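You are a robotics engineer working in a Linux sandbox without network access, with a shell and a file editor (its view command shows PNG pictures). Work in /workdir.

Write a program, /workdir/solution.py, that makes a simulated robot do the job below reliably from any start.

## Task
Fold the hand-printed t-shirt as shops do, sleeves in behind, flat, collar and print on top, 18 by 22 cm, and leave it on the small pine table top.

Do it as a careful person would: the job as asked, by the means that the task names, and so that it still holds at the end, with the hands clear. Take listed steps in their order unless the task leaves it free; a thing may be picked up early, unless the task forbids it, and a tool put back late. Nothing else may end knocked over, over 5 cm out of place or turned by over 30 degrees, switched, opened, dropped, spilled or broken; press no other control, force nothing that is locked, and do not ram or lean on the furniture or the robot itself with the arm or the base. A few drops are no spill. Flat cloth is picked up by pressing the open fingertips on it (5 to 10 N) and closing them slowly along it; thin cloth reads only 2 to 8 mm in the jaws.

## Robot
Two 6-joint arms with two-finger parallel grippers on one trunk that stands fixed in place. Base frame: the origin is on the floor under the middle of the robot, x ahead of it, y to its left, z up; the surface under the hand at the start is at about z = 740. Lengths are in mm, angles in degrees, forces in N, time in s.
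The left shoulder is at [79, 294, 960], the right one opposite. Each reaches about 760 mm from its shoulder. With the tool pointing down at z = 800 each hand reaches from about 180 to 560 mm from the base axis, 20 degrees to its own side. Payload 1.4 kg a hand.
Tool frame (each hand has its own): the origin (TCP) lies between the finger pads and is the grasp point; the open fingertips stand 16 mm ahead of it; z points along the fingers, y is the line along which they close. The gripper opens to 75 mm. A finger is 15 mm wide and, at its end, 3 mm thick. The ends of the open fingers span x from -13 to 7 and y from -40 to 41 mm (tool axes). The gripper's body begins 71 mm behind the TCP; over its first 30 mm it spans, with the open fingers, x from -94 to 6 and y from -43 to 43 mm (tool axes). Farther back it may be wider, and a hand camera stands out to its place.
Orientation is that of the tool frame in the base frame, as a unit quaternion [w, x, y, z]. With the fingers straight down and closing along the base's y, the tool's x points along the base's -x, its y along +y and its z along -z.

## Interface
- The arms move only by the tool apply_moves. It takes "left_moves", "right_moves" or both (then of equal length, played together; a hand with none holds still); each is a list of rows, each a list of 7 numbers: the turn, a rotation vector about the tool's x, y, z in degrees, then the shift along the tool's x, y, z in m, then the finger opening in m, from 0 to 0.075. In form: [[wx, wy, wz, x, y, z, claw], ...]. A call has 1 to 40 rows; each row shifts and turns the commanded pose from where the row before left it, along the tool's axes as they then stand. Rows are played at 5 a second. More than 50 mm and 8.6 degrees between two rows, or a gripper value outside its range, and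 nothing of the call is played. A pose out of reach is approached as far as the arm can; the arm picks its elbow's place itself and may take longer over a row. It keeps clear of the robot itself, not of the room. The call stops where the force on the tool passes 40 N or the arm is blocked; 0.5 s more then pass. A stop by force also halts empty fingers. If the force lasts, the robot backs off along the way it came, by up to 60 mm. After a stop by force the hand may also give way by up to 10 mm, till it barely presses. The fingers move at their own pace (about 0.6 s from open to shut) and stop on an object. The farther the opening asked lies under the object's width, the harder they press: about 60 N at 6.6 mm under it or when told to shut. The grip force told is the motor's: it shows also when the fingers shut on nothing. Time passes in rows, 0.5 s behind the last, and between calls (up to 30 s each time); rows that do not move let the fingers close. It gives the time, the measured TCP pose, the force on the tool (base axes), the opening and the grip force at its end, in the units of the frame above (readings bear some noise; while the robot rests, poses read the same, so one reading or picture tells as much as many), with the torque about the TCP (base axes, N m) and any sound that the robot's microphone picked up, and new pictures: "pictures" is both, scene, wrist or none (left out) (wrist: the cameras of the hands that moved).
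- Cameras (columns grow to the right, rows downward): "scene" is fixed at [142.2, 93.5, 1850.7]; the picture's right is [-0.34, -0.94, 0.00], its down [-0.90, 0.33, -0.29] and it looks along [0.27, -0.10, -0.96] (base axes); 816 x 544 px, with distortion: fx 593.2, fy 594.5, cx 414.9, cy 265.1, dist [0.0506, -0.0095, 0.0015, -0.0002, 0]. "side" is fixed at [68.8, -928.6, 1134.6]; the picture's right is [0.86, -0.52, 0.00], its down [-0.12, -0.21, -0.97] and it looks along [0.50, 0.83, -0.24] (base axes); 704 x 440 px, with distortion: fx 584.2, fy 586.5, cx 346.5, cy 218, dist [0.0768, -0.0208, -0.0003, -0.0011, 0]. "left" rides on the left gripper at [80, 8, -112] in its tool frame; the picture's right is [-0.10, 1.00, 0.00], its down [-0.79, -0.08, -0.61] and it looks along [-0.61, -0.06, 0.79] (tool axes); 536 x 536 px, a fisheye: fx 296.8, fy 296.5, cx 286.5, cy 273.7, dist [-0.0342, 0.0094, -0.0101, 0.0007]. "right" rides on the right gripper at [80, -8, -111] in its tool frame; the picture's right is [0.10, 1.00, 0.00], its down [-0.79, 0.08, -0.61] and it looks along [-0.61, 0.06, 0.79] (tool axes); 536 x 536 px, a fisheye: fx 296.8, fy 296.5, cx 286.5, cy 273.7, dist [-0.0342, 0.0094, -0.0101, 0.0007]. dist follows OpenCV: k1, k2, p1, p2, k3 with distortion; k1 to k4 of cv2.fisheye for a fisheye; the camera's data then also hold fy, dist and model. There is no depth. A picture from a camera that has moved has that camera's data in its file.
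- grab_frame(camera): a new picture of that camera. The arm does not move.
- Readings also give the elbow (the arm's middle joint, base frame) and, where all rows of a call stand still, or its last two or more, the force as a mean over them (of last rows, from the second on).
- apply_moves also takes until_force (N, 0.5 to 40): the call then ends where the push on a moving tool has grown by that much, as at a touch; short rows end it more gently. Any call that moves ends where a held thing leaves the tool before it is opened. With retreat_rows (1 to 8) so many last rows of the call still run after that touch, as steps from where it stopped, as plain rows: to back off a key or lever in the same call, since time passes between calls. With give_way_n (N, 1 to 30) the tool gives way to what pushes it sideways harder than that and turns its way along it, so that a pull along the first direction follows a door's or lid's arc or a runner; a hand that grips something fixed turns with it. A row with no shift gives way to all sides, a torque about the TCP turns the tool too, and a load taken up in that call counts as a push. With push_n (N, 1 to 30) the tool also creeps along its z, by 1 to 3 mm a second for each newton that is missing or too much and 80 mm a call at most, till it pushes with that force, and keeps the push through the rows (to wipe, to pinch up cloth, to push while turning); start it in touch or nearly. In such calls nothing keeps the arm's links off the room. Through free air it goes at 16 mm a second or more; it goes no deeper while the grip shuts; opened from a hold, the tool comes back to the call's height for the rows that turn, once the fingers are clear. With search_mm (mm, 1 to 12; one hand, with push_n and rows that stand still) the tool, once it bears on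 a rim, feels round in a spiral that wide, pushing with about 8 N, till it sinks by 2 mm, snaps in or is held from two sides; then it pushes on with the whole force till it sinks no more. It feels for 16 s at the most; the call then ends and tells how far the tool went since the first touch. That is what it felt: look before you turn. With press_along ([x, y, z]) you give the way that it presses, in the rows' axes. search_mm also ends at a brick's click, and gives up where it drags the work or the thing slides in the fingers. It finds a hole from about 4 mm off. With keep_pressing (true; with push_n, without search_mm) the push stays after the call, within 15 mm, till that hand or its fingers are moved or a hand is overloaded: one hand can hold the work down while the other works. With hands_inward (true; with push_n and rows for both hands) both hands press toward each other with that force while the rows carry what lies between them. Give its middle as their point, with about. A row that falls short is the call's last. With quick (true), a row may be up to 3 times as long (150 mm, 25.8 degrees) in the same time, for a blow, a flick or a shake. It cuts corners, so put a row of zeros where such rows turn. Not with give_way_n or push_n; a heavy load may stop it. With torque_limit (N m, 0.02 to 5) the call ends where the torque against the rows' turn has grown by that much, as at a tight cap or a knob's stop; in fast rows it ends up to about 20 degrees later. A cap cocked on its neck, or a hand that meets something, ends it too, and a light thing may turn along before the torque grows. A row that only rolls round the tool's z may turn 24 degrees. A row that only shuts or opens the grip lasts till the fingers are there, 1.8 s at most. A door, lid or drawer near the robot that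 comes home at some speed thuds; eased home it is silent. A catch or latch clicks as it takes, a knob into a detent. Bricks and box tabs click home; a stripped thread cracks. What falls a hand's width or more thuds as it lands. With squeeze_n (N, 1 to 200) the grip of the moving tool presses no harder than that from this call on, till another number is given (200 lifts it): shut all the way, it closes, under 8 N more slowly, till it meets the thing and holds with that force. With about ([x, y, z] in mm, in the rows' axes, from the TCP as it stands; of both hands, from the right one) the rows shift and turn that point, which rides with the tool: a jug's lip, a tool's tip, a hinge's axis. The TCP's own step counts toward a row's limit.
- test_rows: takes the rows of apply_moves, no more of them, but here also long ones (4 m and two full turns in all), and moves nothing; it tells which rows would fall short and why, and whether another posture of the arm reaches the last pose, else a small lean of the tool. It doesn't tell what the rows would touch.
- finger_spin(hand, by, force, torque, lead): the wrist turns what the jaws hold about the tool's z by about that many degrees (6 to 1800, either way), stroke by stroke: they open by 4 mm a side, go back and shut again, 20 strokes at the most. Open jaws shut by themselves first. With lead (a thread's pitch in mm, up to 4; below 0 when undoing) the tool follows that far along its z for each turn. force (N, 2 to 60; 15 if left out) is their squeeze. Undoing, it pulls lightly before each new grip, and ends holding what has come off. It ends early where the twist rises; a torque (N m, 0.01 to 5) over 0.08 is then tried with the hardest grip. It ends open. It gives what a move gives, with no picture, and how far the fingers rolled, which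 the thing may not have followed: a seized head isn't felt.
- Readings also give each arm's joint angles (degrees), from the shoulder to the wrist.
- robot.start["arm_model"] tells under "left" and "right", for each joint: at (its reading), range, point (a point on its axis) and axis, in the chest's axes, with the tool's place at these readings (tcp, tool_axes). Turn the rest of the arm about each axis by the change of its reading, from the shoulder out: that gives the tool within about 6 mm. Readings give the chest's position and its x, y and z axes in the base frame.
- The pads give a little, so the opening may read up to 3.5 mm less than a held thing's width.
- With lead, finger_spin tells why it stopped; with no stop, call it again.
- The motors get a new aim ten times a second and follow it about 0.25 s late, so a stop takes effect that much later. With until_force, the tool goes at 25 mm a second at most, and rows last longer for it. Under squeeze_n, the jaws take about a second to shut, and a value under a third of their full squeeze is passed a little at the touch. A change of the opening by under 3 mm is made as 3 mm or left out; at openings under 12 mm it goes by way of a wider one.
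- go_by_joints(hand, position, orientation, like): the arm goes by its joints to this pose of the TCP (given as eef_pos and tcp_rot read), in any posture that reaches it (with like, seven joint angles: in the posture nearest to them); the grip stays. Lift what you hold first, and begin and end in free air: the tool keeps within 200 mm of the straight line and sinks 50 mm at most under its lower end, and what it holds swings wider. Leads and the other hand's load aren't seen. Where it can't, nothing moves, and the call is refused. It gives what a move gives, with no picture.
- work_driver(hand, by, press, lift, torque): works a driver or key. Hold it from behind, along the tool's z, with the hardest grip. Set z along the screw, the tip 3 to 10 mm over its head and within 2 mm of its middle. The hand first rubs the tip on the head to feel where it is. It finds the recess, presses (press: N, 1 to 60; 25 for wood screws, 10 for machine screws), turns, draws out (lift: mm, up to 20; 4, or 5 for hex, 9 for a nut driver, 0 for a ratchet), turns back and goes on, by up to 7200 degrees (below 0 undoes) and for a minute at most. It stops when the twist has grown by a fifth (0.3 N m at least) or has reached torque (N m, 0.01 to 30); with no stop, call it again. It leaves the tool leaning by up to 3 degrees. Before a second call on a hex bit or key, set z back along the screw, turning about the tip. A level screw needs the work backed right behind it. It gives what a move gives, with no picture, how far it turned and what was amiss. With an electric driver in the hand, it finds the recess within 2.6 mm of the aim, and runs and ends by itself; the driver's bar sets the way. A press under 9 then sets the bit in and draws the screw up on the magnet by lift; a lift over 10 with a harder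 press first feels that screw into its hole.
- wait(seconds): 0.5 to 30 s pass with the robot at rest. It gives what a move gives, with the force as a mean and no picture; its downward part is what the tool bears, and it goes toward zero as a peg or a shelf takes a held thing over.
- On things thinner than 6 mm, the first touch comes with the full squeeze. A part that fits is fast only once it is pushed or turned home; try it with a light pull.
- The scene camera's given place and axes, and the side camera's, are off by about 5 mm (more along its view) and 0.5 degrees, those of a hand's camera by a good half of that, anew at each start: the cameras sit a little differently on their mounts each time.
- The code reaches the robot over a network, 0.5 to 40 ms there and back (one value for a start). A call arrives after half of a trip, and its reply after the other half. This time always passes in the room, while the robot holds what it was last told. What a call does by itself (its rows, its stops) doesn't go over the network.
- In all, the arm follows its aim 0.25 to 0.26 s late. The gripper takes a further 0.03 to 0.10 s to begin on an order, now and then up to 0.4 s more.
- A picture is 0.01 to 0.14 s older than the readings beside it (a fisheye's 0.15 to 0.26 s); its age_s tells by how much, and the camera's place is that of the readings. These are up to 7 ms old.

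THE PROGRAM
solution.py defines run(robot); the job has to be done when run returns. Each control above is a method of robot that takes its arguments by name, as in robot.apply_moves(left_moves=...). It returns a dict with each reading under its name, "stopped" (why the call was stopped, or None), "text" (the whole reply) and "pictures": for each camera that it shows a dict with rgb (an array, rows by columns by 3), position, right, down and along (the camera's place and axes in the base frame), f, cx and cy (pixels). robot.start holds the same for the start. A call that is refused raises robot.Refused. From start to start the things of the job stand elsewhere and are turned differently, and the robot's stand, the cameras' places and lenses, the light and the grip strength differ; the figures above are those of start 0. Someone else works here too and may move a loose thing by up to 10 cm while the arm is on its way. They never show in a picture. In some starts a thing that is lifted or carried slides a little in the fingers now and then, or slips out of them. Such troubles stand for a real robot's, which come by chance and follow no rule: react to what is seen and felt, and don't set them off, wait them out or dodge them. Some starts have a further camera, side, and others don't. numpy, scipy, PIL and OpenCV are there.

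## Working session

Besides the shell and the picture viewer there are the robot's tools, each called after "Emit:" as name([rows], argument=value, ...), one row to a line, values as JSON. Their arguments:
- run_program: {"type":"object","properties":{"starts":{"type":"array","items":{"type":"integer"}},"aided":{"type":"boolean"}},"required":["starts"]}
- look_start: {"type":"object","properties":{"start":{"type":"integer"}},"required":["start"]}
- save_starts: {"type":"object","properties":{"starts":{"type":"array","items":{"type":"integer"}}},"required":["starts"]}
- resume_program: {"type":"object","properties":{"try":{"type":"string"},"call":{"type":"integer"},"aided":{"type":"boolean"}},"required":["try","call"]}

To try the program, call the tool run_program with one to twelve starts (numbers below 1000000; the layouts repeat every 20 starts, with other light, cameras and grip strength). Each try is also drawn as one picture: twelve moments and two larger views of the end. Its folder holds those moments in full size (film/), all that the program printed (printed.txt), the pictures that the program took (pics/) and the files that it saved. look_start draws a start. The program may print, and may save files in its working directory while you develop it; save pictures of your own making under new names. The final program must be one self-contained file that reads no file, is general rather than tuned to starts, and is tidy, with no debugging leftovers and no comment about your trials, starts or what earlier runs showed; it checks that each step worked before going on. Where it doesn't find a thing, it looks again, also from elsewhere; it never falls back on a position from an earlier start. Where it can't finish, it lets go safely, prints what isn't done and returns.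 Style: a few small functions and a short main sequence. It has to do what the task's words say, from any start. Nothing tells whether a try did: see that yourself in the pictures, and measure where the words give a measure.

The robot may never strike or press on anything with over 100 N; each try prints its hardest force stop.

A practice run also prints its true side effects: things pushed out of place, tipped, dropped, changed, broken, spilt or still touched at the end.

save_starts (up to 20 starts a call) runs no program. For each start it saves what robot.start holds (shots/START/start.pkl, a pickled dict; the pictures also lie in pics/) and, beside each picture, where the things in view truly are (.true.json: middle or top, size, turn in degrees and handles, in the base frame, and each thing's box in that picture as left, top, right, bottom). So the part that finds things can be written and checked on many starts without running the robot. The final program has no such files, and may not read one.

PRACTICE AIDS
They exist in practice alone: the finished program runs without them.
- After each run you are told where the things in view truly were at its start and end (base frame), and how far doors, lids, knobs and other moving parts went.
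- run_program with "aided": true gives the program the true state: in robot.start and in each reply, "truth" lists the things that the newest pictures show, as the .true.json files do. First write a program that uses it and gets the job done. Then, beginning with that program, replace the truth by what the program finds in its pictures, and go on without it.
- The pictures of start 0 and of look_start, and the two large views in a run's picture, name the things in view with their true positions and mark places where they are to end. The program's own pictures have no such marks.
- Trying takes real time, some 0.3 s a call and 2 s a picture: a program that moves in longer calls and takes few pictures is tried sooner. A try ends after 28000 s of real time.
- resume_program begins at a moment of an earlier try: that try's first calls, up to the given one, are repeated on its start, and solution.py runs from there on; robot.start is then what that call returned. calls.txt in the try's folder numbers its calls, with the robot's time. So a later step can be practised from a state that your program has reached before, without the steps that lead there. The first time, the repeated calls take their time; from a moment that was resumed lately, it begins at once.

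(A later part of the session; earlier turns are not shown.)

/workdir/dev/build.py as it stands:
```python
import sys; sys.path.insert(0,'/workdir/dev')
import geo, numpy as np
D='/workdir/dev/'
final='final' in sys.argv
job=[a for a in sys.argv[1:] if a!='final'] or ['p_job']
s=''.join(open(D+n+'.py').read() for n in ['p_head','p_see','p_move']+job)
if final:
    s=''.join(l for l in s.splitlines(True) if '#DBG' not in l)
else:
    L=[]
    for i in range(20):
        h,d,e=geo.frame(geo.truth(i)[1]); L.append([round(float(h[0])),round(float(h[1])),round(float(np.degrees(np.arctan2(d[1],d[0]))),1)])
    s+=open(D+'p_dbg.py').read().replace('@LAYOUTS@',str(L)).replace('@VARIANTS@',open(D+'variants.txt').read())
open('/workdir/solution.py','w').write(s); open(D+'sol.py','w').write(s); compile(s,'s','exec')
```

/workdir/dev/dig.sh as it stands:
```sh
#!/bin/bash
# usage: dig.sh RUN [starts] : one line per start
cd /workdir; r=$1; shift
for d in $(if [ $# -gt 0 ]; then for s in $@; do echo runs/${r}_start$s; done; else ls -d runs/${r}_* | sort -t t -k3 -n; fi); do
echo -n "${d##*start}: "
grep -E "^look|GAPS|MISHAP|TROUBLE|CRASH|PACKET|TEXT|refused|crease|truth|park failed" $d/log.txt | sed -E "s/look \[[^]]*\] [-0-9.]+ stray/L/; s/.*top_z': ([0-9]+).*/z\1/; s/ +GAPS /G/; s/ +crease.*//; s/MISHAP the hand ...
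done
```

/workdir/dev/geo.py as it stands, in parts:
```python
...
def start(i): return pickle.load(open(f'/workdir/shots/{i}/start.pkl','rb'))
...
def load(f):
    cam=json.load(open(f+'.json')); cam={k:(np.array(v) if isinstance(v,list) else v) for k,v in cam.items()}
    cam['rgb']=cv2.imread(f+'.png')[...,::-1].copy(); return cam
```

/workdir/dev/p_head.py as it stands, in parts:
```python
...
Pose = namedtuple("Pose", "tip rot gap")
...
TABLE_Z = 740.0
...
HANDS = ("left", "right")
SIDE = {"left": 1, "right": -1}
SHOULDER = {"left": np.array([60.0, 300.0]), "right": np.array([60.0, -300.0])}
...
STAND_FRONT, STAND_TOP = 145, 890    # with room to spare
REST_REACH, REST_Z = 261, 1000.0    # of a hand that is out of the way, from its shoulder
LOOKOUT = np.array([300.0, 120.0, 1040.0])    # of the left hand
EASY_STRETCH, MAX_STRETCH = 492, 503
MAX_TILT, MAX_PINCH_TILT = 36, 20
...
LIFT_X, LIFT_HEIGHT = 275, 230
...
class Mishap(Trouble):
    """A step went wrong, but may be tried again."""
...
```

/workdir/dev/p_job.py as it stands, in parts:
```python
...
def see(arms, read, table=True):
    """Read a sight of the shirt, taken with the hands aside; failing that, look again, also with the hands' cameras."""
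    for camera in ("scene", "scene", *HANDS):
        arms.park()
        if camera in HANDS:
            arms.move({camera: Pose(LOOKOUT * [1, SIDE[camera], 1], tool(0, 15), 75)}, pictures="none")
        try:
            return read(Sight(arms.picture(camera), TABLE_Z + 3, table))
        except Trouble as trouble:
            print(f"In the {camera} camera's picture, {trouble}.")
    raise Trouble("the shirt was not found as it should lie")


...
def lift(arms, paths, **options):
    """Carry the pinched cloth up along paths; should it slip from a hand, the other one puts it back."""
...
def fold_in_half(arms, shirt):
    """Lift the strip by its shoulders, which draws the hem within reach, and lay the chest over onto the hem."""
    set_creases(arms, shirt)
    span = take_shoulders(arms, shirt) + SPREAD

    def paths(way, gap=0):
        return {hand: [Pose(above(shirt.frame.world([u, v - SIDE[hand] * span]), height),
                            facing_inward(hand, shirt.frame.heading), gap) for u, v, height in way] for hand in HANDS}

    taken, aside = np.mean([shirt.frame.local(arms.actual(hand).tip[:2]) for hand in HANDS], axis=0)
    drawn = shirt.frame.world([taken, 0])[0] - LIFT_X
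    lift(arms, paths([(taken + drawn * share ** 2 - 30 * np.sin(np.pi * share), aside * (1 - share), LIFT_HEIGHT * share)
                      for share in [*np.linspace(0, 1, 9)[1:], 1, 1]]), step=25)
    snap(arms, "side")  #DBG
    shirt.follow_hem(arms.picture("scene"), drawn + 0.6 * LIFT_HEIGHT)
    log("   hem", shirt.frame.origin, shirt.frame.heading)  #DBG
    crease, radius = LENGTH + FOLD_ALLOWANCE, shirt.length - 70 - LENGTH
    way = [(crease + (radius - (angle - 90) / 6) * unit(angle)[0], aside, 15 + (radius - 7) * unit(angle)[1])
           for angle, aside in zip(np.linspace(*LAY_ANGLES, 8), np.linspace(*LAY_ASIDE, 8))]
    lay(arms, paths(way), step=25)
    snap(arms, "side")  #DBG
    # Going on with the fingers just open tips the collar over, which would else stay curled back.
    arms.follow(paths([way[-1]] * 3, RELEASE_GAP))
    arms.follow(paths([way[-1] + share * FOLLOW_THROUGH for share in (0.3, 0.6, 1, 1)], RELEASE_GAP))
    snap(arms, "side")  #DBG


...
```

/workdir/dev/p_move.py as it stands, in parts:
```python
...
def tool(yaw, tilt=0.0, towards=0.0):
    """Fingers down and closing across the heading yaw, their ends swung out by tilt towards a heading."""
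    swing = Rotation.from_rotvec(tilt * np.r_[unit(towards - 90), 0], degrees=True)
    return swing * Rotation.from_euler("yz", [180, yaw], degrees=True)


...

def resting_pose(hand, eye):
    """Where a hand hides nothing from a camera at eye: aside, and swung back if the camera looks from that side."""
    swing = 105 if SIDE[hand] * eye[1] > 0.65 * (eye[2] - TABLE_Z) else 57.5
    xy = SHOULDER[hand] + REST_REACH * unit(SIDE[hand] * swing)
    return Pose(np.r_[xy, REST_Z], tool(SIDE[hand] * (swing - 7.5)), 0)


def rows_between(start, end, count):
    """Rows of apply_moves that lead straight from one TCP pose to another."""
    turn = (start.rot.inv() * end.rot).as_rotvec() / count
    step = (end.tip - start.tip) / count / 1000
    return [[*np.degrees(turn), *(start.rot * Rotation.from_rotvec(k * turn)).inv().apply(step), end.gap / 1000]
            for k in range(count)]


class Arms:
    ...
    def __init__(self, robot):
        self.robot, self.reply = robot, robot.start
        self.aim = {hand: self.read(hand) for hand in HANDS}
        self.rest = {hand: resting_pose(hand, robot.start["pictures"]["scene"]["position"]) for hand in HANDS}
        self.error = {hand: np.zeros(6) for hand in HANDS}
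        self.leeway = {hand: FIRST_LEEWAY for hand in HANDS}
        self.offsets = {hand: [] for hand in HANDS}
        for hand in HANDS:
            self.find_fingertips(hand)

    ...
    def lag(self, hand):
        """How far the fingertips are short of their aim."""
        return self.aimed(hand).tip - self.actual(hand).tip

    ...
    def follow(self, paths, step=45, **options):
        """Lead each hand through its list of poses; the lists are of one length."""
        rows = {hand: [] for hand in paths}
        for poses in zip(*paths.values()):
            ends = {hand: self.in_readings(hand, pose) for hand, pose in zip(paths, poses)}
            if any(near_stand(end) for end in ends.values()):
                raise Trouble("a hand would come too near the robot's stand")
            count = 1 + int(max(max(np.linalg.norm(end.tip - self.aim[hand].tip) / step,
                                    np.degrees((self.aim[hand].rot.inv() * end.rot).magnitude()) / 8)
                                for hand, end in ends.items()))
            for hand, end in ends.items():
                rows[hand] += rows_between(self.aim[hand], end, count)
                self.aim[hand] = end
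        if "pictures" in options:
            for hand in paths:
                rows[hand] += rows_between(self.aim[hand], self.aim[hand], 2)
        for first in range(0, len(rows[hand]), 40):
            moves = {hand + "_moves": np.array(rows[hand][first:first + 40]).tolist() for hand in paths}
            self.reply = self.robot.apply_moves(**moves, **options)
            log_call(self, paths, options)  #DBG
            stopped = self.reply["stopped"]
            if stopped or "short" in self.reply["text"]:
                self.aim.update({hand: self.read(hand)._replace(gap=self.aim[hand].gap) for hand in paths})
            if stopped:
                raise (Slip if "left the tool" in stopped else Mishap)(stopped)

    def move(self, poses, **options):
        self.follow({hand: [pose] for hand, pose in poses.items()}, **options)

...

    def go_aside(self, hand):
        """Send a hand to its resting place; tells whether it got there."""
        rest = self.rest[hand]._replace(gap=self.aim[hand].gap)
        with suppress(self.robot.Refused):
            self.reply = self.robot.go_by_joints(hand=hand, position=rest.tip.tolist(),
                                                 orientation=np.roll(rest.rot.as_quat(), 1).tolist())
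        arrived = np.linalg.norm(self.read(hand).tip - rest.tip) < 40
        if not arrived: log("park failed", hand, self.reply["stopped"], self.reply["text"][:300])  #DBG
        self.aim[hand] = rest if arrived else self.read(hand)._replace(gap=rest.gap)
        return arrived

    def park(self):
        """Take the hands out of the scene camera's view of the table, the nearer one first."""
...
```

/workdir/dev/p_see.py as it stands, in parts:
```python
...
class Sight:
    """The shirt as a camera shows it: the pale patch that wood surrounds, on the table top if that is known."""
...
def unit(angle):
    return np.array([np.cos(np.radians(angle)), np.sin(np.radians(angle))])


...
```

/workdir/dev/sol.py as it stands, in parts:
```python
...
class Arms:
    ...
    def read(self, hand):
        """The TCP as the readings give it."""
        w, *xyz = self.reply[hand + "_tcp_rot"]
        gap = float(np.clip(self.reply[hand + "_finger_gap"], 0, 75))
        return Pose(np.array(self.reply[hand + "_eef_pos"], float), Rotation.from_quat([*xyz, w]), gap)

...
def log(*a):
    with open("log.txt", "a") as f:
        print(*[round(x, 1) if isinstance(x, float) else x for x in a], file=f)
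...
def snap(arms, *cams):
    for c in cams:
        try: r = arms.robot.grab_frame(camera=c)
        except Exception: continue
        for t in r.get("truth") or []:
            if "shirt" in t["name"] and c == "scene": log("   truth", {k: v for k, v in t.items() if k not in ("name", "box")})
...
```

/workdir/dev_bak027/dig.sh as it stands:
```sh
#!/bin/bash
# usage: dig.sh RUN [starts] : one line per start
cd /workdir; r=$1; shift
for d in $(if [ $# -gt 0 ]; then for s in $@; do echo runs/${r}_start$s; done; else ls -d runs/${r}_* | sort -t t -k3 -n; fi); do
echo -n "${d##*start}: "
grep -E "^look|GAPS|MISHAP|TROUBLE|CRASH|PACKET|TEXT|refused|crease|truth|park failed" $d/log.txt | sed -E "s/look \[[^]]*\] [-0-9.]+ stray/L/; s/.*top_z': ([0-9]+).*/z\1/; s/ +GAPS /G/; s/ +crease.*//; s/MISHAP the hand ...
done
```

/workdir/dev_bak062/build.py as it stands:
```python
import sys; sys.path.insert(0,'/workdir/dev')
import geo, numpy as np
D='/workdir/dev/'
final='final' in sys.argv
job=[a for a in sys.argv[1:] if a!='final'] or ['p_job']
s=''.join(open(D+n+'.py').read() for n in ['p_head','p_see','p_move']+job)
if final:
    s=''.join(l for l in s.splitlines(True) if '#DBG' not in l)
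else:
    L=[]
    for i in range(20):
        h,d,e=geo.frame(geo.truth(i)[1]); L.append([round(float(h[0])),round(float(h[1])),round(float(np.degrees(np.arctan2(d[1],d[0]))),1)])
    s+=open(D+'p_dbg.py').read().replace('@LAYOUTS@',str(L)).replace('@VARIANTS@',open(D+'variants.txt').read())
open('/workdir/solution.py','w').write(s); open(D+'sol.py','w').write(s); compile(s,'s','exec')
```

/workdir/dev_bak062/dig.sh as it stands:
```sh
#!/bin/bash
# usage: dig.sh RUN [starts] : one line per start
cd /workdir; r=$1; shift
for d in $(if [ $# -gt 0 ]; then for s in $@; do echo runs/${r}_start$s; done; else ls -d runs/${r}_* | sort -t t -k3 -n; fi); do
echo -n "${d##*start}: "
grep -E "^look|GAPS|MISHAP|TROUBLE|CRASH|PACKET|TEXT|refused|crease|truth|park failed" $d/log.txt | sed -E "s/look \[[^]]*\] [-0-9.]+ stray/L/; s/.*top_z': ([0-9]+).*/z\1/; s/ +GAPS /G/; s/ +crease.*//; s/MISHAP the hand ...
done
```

View /workdir/runs/063_start59/film.png

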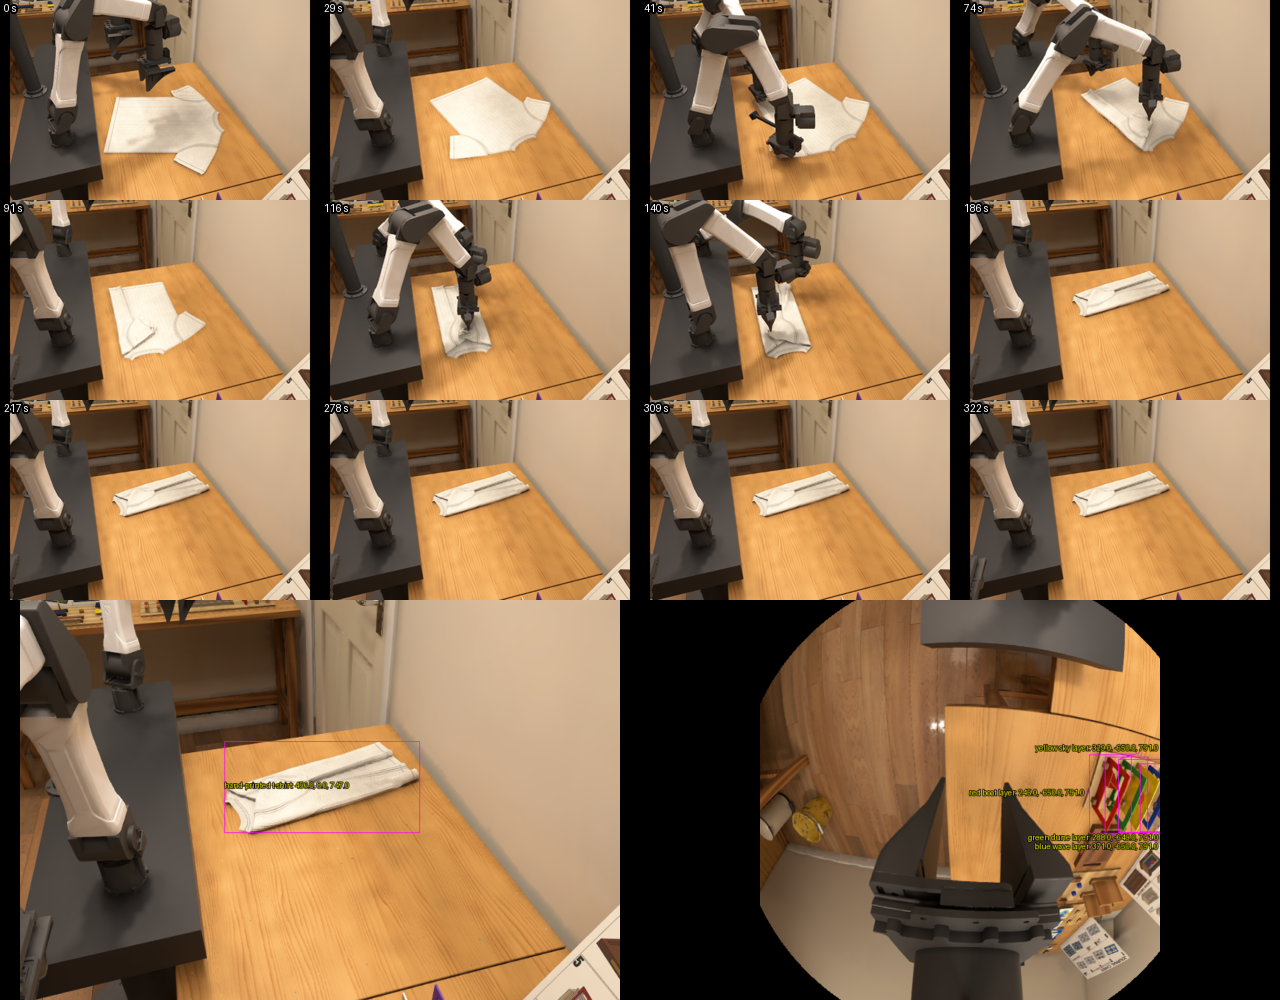

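```bash
cd /workdir && python3 - <<'E'
import glob,re,numpy as np
out=[]
for d in sorted(glob.glob('runs/063_*')+glob.glob('runs/027_*')+glob.glob('runs/050_*')):
    if d.endswith('59'): continue
    L=open(d+'/log.txt').read().splitlines()
    for i,l in enumerate(L):
        if 'TEXT' in l:
            offs=[np.linalg.norm(np.array(re.search(r'off \[([^]]*)\]',m).group(1).split(),float)) for m in L[i+1:i+3] if 'off [' in m]
            out.append((round(max(offs)),d[5:],L[i-1][:50],l[10:170]))
for o in sorted(out)[::-1][:8]: print(o)
print(len(out))
E
```

```text
(74, '063_start42', '[102] t=157.8 real=1903 {} stop=None', "right hand out of reach, approached as far as the arm can: row 3 (row 3: the arm would meet the other arm; short by 4.0 mm and 0.0 degrees)']")
(62, '027_start22', '[144] t=245.4 real=1745 {} stop=None', "right hand out of reach, approached as far as the arm can: row 1 (row 1: the arm would meet the other arm; short by 11.0 mm and 0.0 degrees)']")
(56, '063_start48', '[100] t=157.2 real=1840 {} stop=None', "right hand out of reach, approached as far as the arm can: row 4 (row 4: the arm would meet the other arm; short by 18.0 mm and 0.0 degrees)']")
(56, '027_start48', '[100] t=158.7 real=1190 {} stop=None', "right hand out of reach, approached as far as the arm can: row 4 (row 4: the arm would meet the other arm; short by 15.0 mm and 0.0 degrees)']")
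(52, '063_start54', '[99] t=155.8 real=1765 {} stop=None', "right hand out of reach, approached as far as the arm can: row 4 (row 4: the arm would meet the other arm; short by 7.0 mm and 0.0 degrees)']")
(50, '050_start54', '[100] t=159.1 real=1207 {} stop=None', "right hand out of reach, approached as far as the arm can: row 4 (row 4: the arm would meet the other arm; short by 4.0 mm and 0.0 degrees)']")
(50, '050_start48', '[100] t=158.4 real=1211 {} stop=None', "right hand out of reach, approached as far as the arm can: row 4 (row 4: the arm would meet the other arm; short by 14.0 mm and 0.0 degrees)']")
(49, '063_start50', '[100] t=157.0 real=1851 {} stop=None', "right hand out of reach, approached as far as the arm can: row 4 (row 4: the arm would meet the other arm; short by 13.0 mm and 0.0 degrees)']")
37
```

```bash
cd /workdir && python3 - <<'E'
p='dev/p_move.py'; s=open(p).read()
old=s[s.index('def resting_pose('):s.index('def rows_between(')]
s=s.replace(old,'''def resting_pose(hand, swing):
    """A hand out of the way, with its arm swung outward by this angle."""
    xy = SHOULDER[hand] + REST_REACH * unit(SIDE[hand] * swing)
    return Pose(np.r_[xy, REST_Z], tool(SIDE[hand] * (swing - 7.5)), 0)


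''')
s=s.replace('''        self.rest = {hand: resting_pose(hand, robot.start["pictures"]["scene"]["position"]) for hand in HANDS}
''','')
s=s.replace('''            stopped = self.reply["stopped"]
            if stopped or "short" in self.reply["text"]:
                self.aim.update({hand: self.read(hand)._replace(gap=self.aim[hand].gap) for hand in paths})
            if stopped:
                raise (Slip if "left the tool" in stopped else Mishap)(stopped)
''','''            self.check_move(list(paths))

    def check_move(self, hands):
        """After a call that stopped or fell short, aim at where the hands are; raises a Mishap if it matters."""
        stopped = self.reply["stopped"]
        if not stopped and "short" not in self.reply["text"]:
            return
        missed = max(np.linalg.norm(self.lag(hand)) for hand in hands)
        self.aim.update({hand: self.read(hand)._replace(gap=self.aim[hand].gap) for hand in hands})
        if stopped:
            raise (Slip if "left the tool" in stopped else Mishap)(stopped)
        if missed > 120:
            raise Mishap("a hand could not get to its place")
''')
s=s.replace('''    def go_aside(self, hand):
        """Send a hand to its resting place; tells whether it got there."""
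        rest = self.rest[hand]._replace(gap=self.aim[hand].gap)
''','''    def go_aside(self, hand, swing=REST_SWING):
        """Send a hand to its resting place; tells whether it got there."""
        rest = resting_pose(hand, swing)._replace(gap=self.aim[hand].gap)
''')
s+='''
    def view(self, camera):
        """A picture of the table with no arm in the way; one that stands before the scene camera swings back for it."""
        self.park()
        if camera in HANDS:
            self.move({camera: Pose(LOOKOUT * [1, SIDE[camera], 1], tool(0, 15), 75)}, pictures="none")
            return self.picture(camera)
        _, y, z = self.robot.start["pictures"]["scene"]["position"]
        if abs(y) < 0.65 * (z - TABLE_Z):
            return self.picture(camera)
        hand = "left" if y > 0 else "right"
        self.go_aside(hand, BACK_SWING)
        picture = self.picture(camera)
        self.park()
        return picture
'''
open(p,'w').write(s)
p='dev/p_job.py'; s=open(p).read()
s=s.replace('''        arms.park()
        if camera in HANDS:
            arms.move({camera: Pose(LOOKOUT * [1, SIDE[camera], 1], tool(0, 15), 75)}, pictures="none")
        try:
            return read(Sight(arms.picture(camera), TABLE_Z + 3, table))
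''','''        picture = arms.view(camera)
        try:
            return read(Sight(picture, TABLE_Z + 3, table))
''')
s=s.replace('''"""Read a sight of the shirt, taken with the hands aside; failing that, look again, also with the hands' cameras."""''','''"""Read a sight of the shirt; failing that, look again, also with the hands' cameras."""''')
open(p,'w').write(s)
p='dev/p_head.py'; s=open(p).read()
s=s.replace('''REST_REACH, REST_Z = 261, 1000.0    # of a hand that is out of the way, from its shoulder
''','''REST_REACH, REST_Z = 261, 1000.0    # of a hand that is out of the way, from its shoulder
REST_SWING, BACK_SWING = 57.5, 105
''')
open(p,'w').write(s)
E
python3 dev/build.py; python3 dev/names.py; awk 'length>120 && !/#DBG/' dev/p_head.py dev/p_see.py dev/p_move.py dev/p_job.py; grep -n "" runs/063_start59/calls.txt | sed -n '125,145p'
```

```text
undefined {}
unused ['run', '_', '__init__']
shirt set()
arms set()
packet set()
sight set()
self set()
frame set()
fold {'sweep_height', 'side', 'dip', 'allowance', 'bite'}
place {'back', 'lean', 'middle', 'spots', 'swerve'}
    lift(arms, paths([(taken + drawn * share ** 2 - 30 * np.sin(np.pi * share), aside * (1 - share), LIFT_HEIGHT * share)
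125:125 164.2 s apply_moves
126:126 166.2 s apply_moves
127:127 167.0 s apply_moves
128:128 169.1 s apply_moves
129:129 169.8 s apply_moves
130:130 170.6 s apply_moves
131:131 171.4 s apply_moves
132:132 173.5 s apply_moves
133:133 174.2 s apply_moves
134:134 174.9 s apply_moves
135:135 175.7 s apply_moves
136:136 177.8 s apply_moves
137:137 178.5 s apply_moves
138:138 179.2 s apply_moves
139:139 180.1 s apply_moves
140:140 182.2 s apply_moves
141:141 183.6 s apply_moves
142:142 184.8 s go_by_joints
143:143 186.2 s go_by_joints
144:144 186.2 s grab_frame
145:145 188.9 s apply_moves
```

```bash
cd /workdir && python3 - <<'E'
p='dev/p_job.py'; s=open(p).read()
old=s[s.index('    lift(arms, paths([(taken + drawn'):s.index('    snap(arms, "side")  #DBG\n    shirt.follow_hem')]
s=s.replace(old,'''    way = [(taken + drawn * share ** 2 - 30 * np.sin(np.pi * share), aside * (1 - share), LIFT_HEIGHT * share)
           for share in [*np.linspace(0, 1, 9)[1:], 1, 1]]
    lift(arms, paths(way), step=25)
''')
open(p,'w').write(s)
import glob,pickle,numpy as np
rows=[]
for f in glob.glob('shots/*/start.pkl'):
    d=pickle.load(open(f,'rb')); c=d['pictures']['scene']; p=np.array(c['position'])
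    v=p-[450,-70,740]
    rows.append((round(float(np.degrees(np.arctan2(np.hypot(*v[:2]),v[2])))),int(f.split('/')[1]),p.round().tolist(),round(abs(p[1])/(p[2]-740),2),round(c['f'])))
rows.sort(reverse=True)
print(len(rows))
for r in rows[:16]: print(r)
E
python3 dev/build.py; python3 dev/names.py | head -2
```

```text
100
(24, 1199, [-25.0, -117.0, 1828.0], np.float64(0.11), 731)
(23, 1069, [196.0, 329.0, 1828.0], np.float64(0.3), 731)
(22, 1045, [66.0, 132.0, 1835.0], np.float64(0.12), 608)
(22, 1031, [18.0, -86.0, 1827.0], np.float64(0.08), 678)
(22, 1009, [43.0, 90.0, 1851.0], np.float64(0.08), 601)
(21, 1029, [29.0, 41.0, 1852.0], np.float64(0.04), 731)
(20, 1119, [-5.0, 200.0, 2162.0], np.float64(0.14), 731)
(20, 1047, [55.0, -38.0, 1838.0], np.float64(0.03), 594)
(19, 1051, [128.0, -462.0, 2191.0], np.float64(0.32), 731)
(19, 1035, [671.0, 248.0, 1852.0], np.float64(0.22), 731)
(19, 1030, [88.0, 69.0, 1845.0], np.float64(0.06), 580)
(19, 1019, [78.0, 24.0, 1853.0], np.float64(0.02), 545)
(19, 12, [70.0, -134.0, 1830.0], np.float64(0.12), 731)
(19, 11, [90.0, 48.0, 1838.0], np.float64(0.04), 567)
(19, 10, [613.0, -418.0, 1838.0], np.float64(0.38), 442)
(19, 5, [153.0, 179.0, 1854.0], np.float64(0.16), 603)
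undefined {}
unused ['run', '_', '__init__']
```

Emit:
run_program(starts=[59,1199,1069,1051,1035,1119], aided=true)

```text
start 59: the program ran to its end; ended at 342 s after 281 calls; force stops 0; side effects: none; picture: runs/064_start59/film.png
truly, at the start (base frame, mm): small pine table top top [420.0, -139.0, 740.0], turned -90.0 degrees; hand-printed t-shirt middle [440.0, -186.0, 742.0], its own corners (two of the hem, then the upper outer ends) [[171.0, -282.0, 742.0], [263.0, 38.0, 742.0], [620.0, 25.0, 743.0], [481.0, -460.0, 743.0]], the middle of its top edge [635.0, -242.0, 742.0], 100% lying open
truly, at the end (base frame, mm): small pine table top top [420.0, -139.0, 740.0], turned -90.0 degrees; hand-printed t-shirt middle [425.0, 27.0, 755.0], its own corners (two of the hem, then the upper outer ends) [[525.0, 78.0, 754.0], [527.0, 35.0, 755.0], [447.0, -23.0, 754.0], [448.0, -21.0, 762.0]], the middle of its top edge [523.0, 46.0, 753.0], 24% lying open; red boat layer middle [245.0, -650.0, 791.0], turned -90.0 degrees; green dune layer middle [288.0, -649.0, 791.0], turned -90.0 degrees; yellow sky layer middle [329.0, -650.0, 791.0], turned -90.0 degrees; blue wave layer middle [371.0, -650.0, 791.0], turned -90.0 degrees; layer stand middle [350.0, -650.0, 751.0], turned -90.0 degrees; white window layer middle [411.0, -649.0, 791.0], turned -90.0 degrees; purple cliff layer middle [455.0, -649.0, 791.0], turned -90.0 degrees; tunnel card plinth middle [325.0, -839.0, 750.0], turned -90.0 degrees
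truly, parts that move: door lever turns from 0 (shut) to 40 (open) degrees: -0 at the start, -0 to -0 on the way, -0 at the end
In the scene camera's picture, the shirt does not lie flat in the shape it should have.
In the scene camera's picture, the shirt does not lie flat in the shape it should have.
The folded shirt measures 213 by 203 mm.
Not done: the folded shirt is not of the size asked for.

start 1199: the program ran to its end; ended at 264 s after 201 calls; force stops 0; side effects: none; picture: runs/064_start1199/film.png
truly, at the start (base frame, mm): small pine table top top [420.0, -139.0, 740.0], turned -90.0 degrees; hand-printed t-shirt middle [440.0, -186.0, 742.0], its own corners (two of the hem, then the upper outer ends) [[171.0, -282.0, 742.0], [263.0, 38.0, 742.0], [620.0, 25.0, 743.0], [481.0, -460.0, 743.0]], the middle of its top edge [635.0, -242.0, 742.0], 100% lying open
truly, at the end (base frame, mm): small pine table top top [420.0, -139.0, 740.0], turned -90.0 degrees; hand-printed t-shirt middle [438.0, -2.0, 753.0], its own corners (two of the hem, then the upper outer ends) [[526.0, 60.0, 752.0], [537.0, 11.0, 756.0], [446.0, 71.0, 751.0], [457.0, -44.0, 761.0]], the middle of its top edge [520.0, 38.0, 745.0], 27% lying open; red boat layer middle [245.0, -650.0, 791.0], turned -90.0 degrees; green dune layer middle [288.0, -649.0, 791.0], turned -90.0 degrees; yellow sky layer middle [329.0, -650.0, 791.0], turned -90.0 degrees; blue wave layer middle [371.0, -650.0, 791.0], turned -90.0 degrees; layer stand middle [350.0, -650.0, 751.0], turned -90.0 degrees; white window layer middle [411.0, -649.0, 791.0], turned -90.0 degrees; purple cliff layer middle [455.0, -649.0, 791.0], turned -90.0 degrees; tunnel card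 plinth middle [325.0, -839.0, 750.0], turned -90.0 degrees
The folded shirt measures 194 by 225 mm.

start 1069: the program ran to its end; ended at 264 s after 204 calls; force stops 0; side effects: none; picture: runs/064_start1069/film.png
truly, at the start (base frame, mm): small pine table top top [420.0, -39.0, 740.0], turned -90.0 degrees; hand-printed t-shirt middle [437.0, -2.0, 742.0], its own corners (two of the hem, then the upper outer ends) [[195.0, -152.0, 742.0], [218.0, 180.0, 742.0], [569.0, 242.0, 743.0], [534.0, -262.0, 743.0]], the middle of its top edge [639.0, -16.0, 742.0], 100% lying open
truly, at the end (base frame, mm): small pine table top top [420.0, -39.0, 740.0], turned -90.0 degrees; hand-printed t-shirt middle [416.0, -16.0, 752.0], its own corners (two of the hem, then the upper outer ends) [[504.0, 57.0, 754.0], [530.0, -9.0, 755.0], [449.0, 2.0, 751.0], [431.0, -54.0, 760.0]], the middle of its top edge [502.0, 21.0, 746.0], 27% lying open; red boat layer middle [245.0, -549.0, 791.0], turned -90.0 degrees; green dune layer middle [289.0, -549.0, 791.0], turned -90.0 degrees; yellow sky layer middle [329.0, -549.0, 791.0], turned -90.0 degrees; blue wave layer middle [371.0, -549.0, 791.0], turned -90.0 degrees; white window layer middle [411.0, -549.0, 791.0], turned -90.0 degrees; layer stand middle [350.0, -549.0, 751.0], turned -90.0 degrees; purple cliff layer middle [455.0, -549.0, 791.0], turned -90.0 degrees; tunnel card plinth middle [325.0, -739.0, 750.0], turned -90.0 degrees
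The folded shirt measures 189 by 214 mm.

start 1051: the program ran to its end; ended at 280 s after 222 calls; force stops 0; side effects: none; picture: runs/064_start1051/film.png
truly, at the start (base frame, mm): small pine table top top [470.0, -139.0, 740.0], turned -90.0 degrees; hand-printed t-shirt middle [489.0, -100.0, 742.0], its own corners (two of the hem, then the upper outer ends) [[240.0, -239.0, 742.0], [278.0, 92.0, 742.0], [632.0, 138.0, 743.0], [575.0, -363.0, 743.0]], the middle of its top edge [691.0, -123.0, 742.0], 100% lying open
truly, at the end (base frame, mm): small pine table top top [470.0, -139.0, 740.0], turned -90.0 degrees; hand-printed t-shirt middle [446.0, -21.0, 752.0], its own corners (two of the hem, then the upper outer ends) [[531.0, 40.0, 755.0], [544.0, -18.0, 752.0], [470.0, 37.0, 754.0], [471.0, -75.0, 755.0]], the middle of its top edge [543.0, 16.0, 748.0], 26% lying open; red boat layer middle [295.0, -650.0, 791.0], turned -90.0 degrees; green dune layer middle [338.0, -649.0, 791.0], turned -90.0 degrees; yellow sky layer middle [379.0, -650.0, 791.0], turned -90.0 degrees; blue wave layer middle [421.0, -650.0, 791.0], turned -90.0 degrees; layer stand middle [400.0, -650.0, 751.0], turned -90.0 degrees; white window layer middle [461.0, -649.0, 791.0], turned -90.0 degrees; purple cliff layer middle [505.0, -649.0, 791.0], turned -90.0 degrees; tunnel card plinth middle [375.0, -839.0, 750.0], turned -90.0 degrees
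Trying again: a hand did not catch the cloth.
The folded shirt measures 191 by 219 mm.

start 1035: the program ran to its end; ended at 257 s after 201 calls; force stops 0; side effects: none; picture: runs/064_start1035/film.png
truly, at the start (base frame, mm): small pine table top top [470.0, 11.0, 740.0], turned -90.0 degrees; hand-printed t-shirt middle [478.0, 11.0, 742.0], its own corners (two of the hem, then the upper outer ends) [[304.0, -215.0, 742.0], [208.0, 104.0, 742.0], [516.0, 286.0, 743.0], [660.0, -198.0, 743.0]], the middle of its top edge [672.0, 69.0, 742.0], 100% lying open
truly, at the end (base frame, mm): small pine table top top [470.0, 11.0, 740.0], turned -90.0 degrees; hand-printed t-shirt middle [431.0, -23.0, 752.0], its own corners (two of the hem, then the upper outer ends) [[520.0, 55.0, 757.0], [528.0, 4.0, 756.0], [455.0, 18.0, 755.0], [466.0, -80.0, 756.0]], the middle of its top edge [519.0, 22.0, 746.0], 26% lying open; red boat layer middle [295.0, -499.0, 791.0], turned -90.0 degrees; green dune layer middle [339.0, -499.0, 791.0], turned -90.0 degrees; yellow sky layer middle [379.0, -499.0, 791.0], turned -90.0 degrees; blue wave layer middle [421.0, -499.0, 791.0], turned -90.0 degrees; layer stand middle [400.0, -499.0, 751.0], turned -90.0 degrees; white window layer middle [461.0, -499.0, 791.0], turned -90.0 degrees; tunnel card plinth middle [375.0, -689.0, 750.0], turned -90.0 degrees; purple cliff layer middle [505.0, -499.0, 791.0], turned -90.0 degrees
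The folded shirt measures 180 by 222 mm.

start 1119: the program ran to its end; ended at 260 s after 207 calls; force stops 0; side effects: none; picture: runs/064_start1119/film.png
truly, at the start (base frame, mm): small pine table top top [420.0, -139.0, 740.0], turned -90.0 degrees; hand-printed t-shirt middle [440.0, -186.0, 742.0], its own corners (two of the hem, then the upper outer ends) [[171.0, -282.0, 742.0], [263.0, 38.0, 742.0], [620.0, 25.0, 743.0], [481.0, -460.0, 743.0]], the middle of its top edge [635.0, -242.0, 742.0], 100% lying open; yellow sky layer middle [329.0, -650.0, 791.0], turned -90.0 degrees; white window layer middle [411.0, -649.0, 791.0], turned -90.0 degrees; blue wave layer middle [371.0, -650.0, 791.0], turned -90.0 degrees; green dune layer middle [288.0, -649.0, 791.0], turned -90.0 degrees
truly, at the end (base frame, mm): small pine table top top [420.0, -139.0, 740.0], turned -90.0 degrees; hand-printed t-shirt middle [468.0, 16.0, 754.0], its own corners (two of the hem, then the upper outer ends) [[576.0, -21.0, 755.0], [544.0, -50.0, 753.0], [485.0, -21.0, 754.0], [446.0, -32.0, 759.0]], the middle of its top edge [551.0, -39.0, 750.0], 26% lying open; red boat layer middle [245.0, -650.0, 791.0], turned -90.0 degrees; green dune layer middle [288.0, -649.0, 791.0], turned -90.0 degrees; yellow sky layer middle [329.0, -650.0, 791.0], turned -90.0 degrees; blue wave layer middle [371.0, -650.0, 791.0], turned -90.0 degrees; layer stand middle [350.0, -650.0, 751.0], turned -90.0 degrees; white window layer middle [411.0, -649.0, 791.0], turned -90.0 degrees; purple cliff layer middle [455.0, -649.0, 791.0], turned -90.0 degrees; tunnel card plinth middle [325.0, -839.0, 750.0], turned -90.0 degrees
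Trying again: stopped in row 5 (right hand): the held thing left the tool; the commanded pose is now the measured one.
The folded shirt measures 187 by 215 mm.
```

```bash
cd /workdir && bash dev/dig.sh 064 && python3 dev/t8.py 064
```

```text
59: L 4.0  G[3 2.3]  L 8 [87 90 81 80 79] L 30 [90 87 84 82 81] L 36 [90 87 84 82 81] L 17 [96 93 89 86 85] L 13 [92 89 85 82 78] G[3 1.6]  L 20 [174 175 172 168 161] short L 10 [182 177 178 178 169] L 26 [175 182 160 172 170] G[3 4.3] PACKET 224 216 124.0 z802 PACKET 212 213 132.9 z791 PACKET 213 202 136.0 z788 TROUBLE the folded shirt is not of the size asked for z788 

1035: L 5.0  G[3 2.1]  L 5 [94 92 90 88 86] L 4 [93 89 87 86 86] G[2 1.8]  L 5 [178 177 174 166 163] L 18 [177 175 171 167 157] L 29 [178 178 172 170 141] G[3 4.5] PACKET 184 224 97.9 z807 PACKET 181 221 127.4 z775 PACKET 180 222 127.2 z773 

1051: L 4.7  G[4 1.8]  L 3 [90 90 89 87 86] L 2 [93 88 87 87 87] G[3 0.0] MISHAP a hand did not catch the cloth L 4 [89 88 88 87 87] G[3 2.1]  L 3 [181 184 182 178 173] short L 6 [183 181 180 177 172] L 12 [184 184 179 174 174] G[3 4.5] PACKET 187 211 97.0 z820 PACKET 187 225 142.3 z777 PACKET 191 218 140.7 z772 

1069: L 7.7  G[4 1.9]  L 5 [89 90 89 88 86] L 3 [90 87 86 87 87] G[1 1.9]  L 6 [186 177 176 174 170] L 11 [187 187 180 178 169] L 25 [188 191 179 177 152] G[3 4.7] PACKET 190 218 123.9 z781 PACKET 190 218 123.7 z779 PACKET 188 214 125.0 z775 

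1119: L 7.9  G[2 2.0]  L 5 [92 94 93 90 90] L 3 [94 91 91 88 90] G[4 2.0]  MISHAP stopped in row 5 (right hand): the held thing left the tool; the commanded pose is now the measured one L 6 [91 90 91 89 89] G[3 2.2]  L 4 [169 174 176 173 168] L 10 [177 176 176 172 163] L 26 [177 178 168 173 152] G[3 3.9] PACKET 181 219 129.7 z806 PACKET 186 215 133.7 z777 

1199: L 6.9  G[3 2.1]  L 5 [89 91 86 86 84] L 4 [91 89 86 84 82] G[3 1.8]  L 4 [178 178 176 174 167] L 9 [179 178 175 172 161] L 24 [179 180 171 172 155] G[2 4.6] PACKET 191 223 143.9 z777 PACKET 193 222 144.1 z774 PACKET 194 224 146.6 z773 

064_start1035 180 x 222 p127; 064_start1051 191 x 219 p141; 064_start1069 188 x 214 p125; 064_start1119 187 x 215 p134; 064_start1199 194 x 225 p147; 
```

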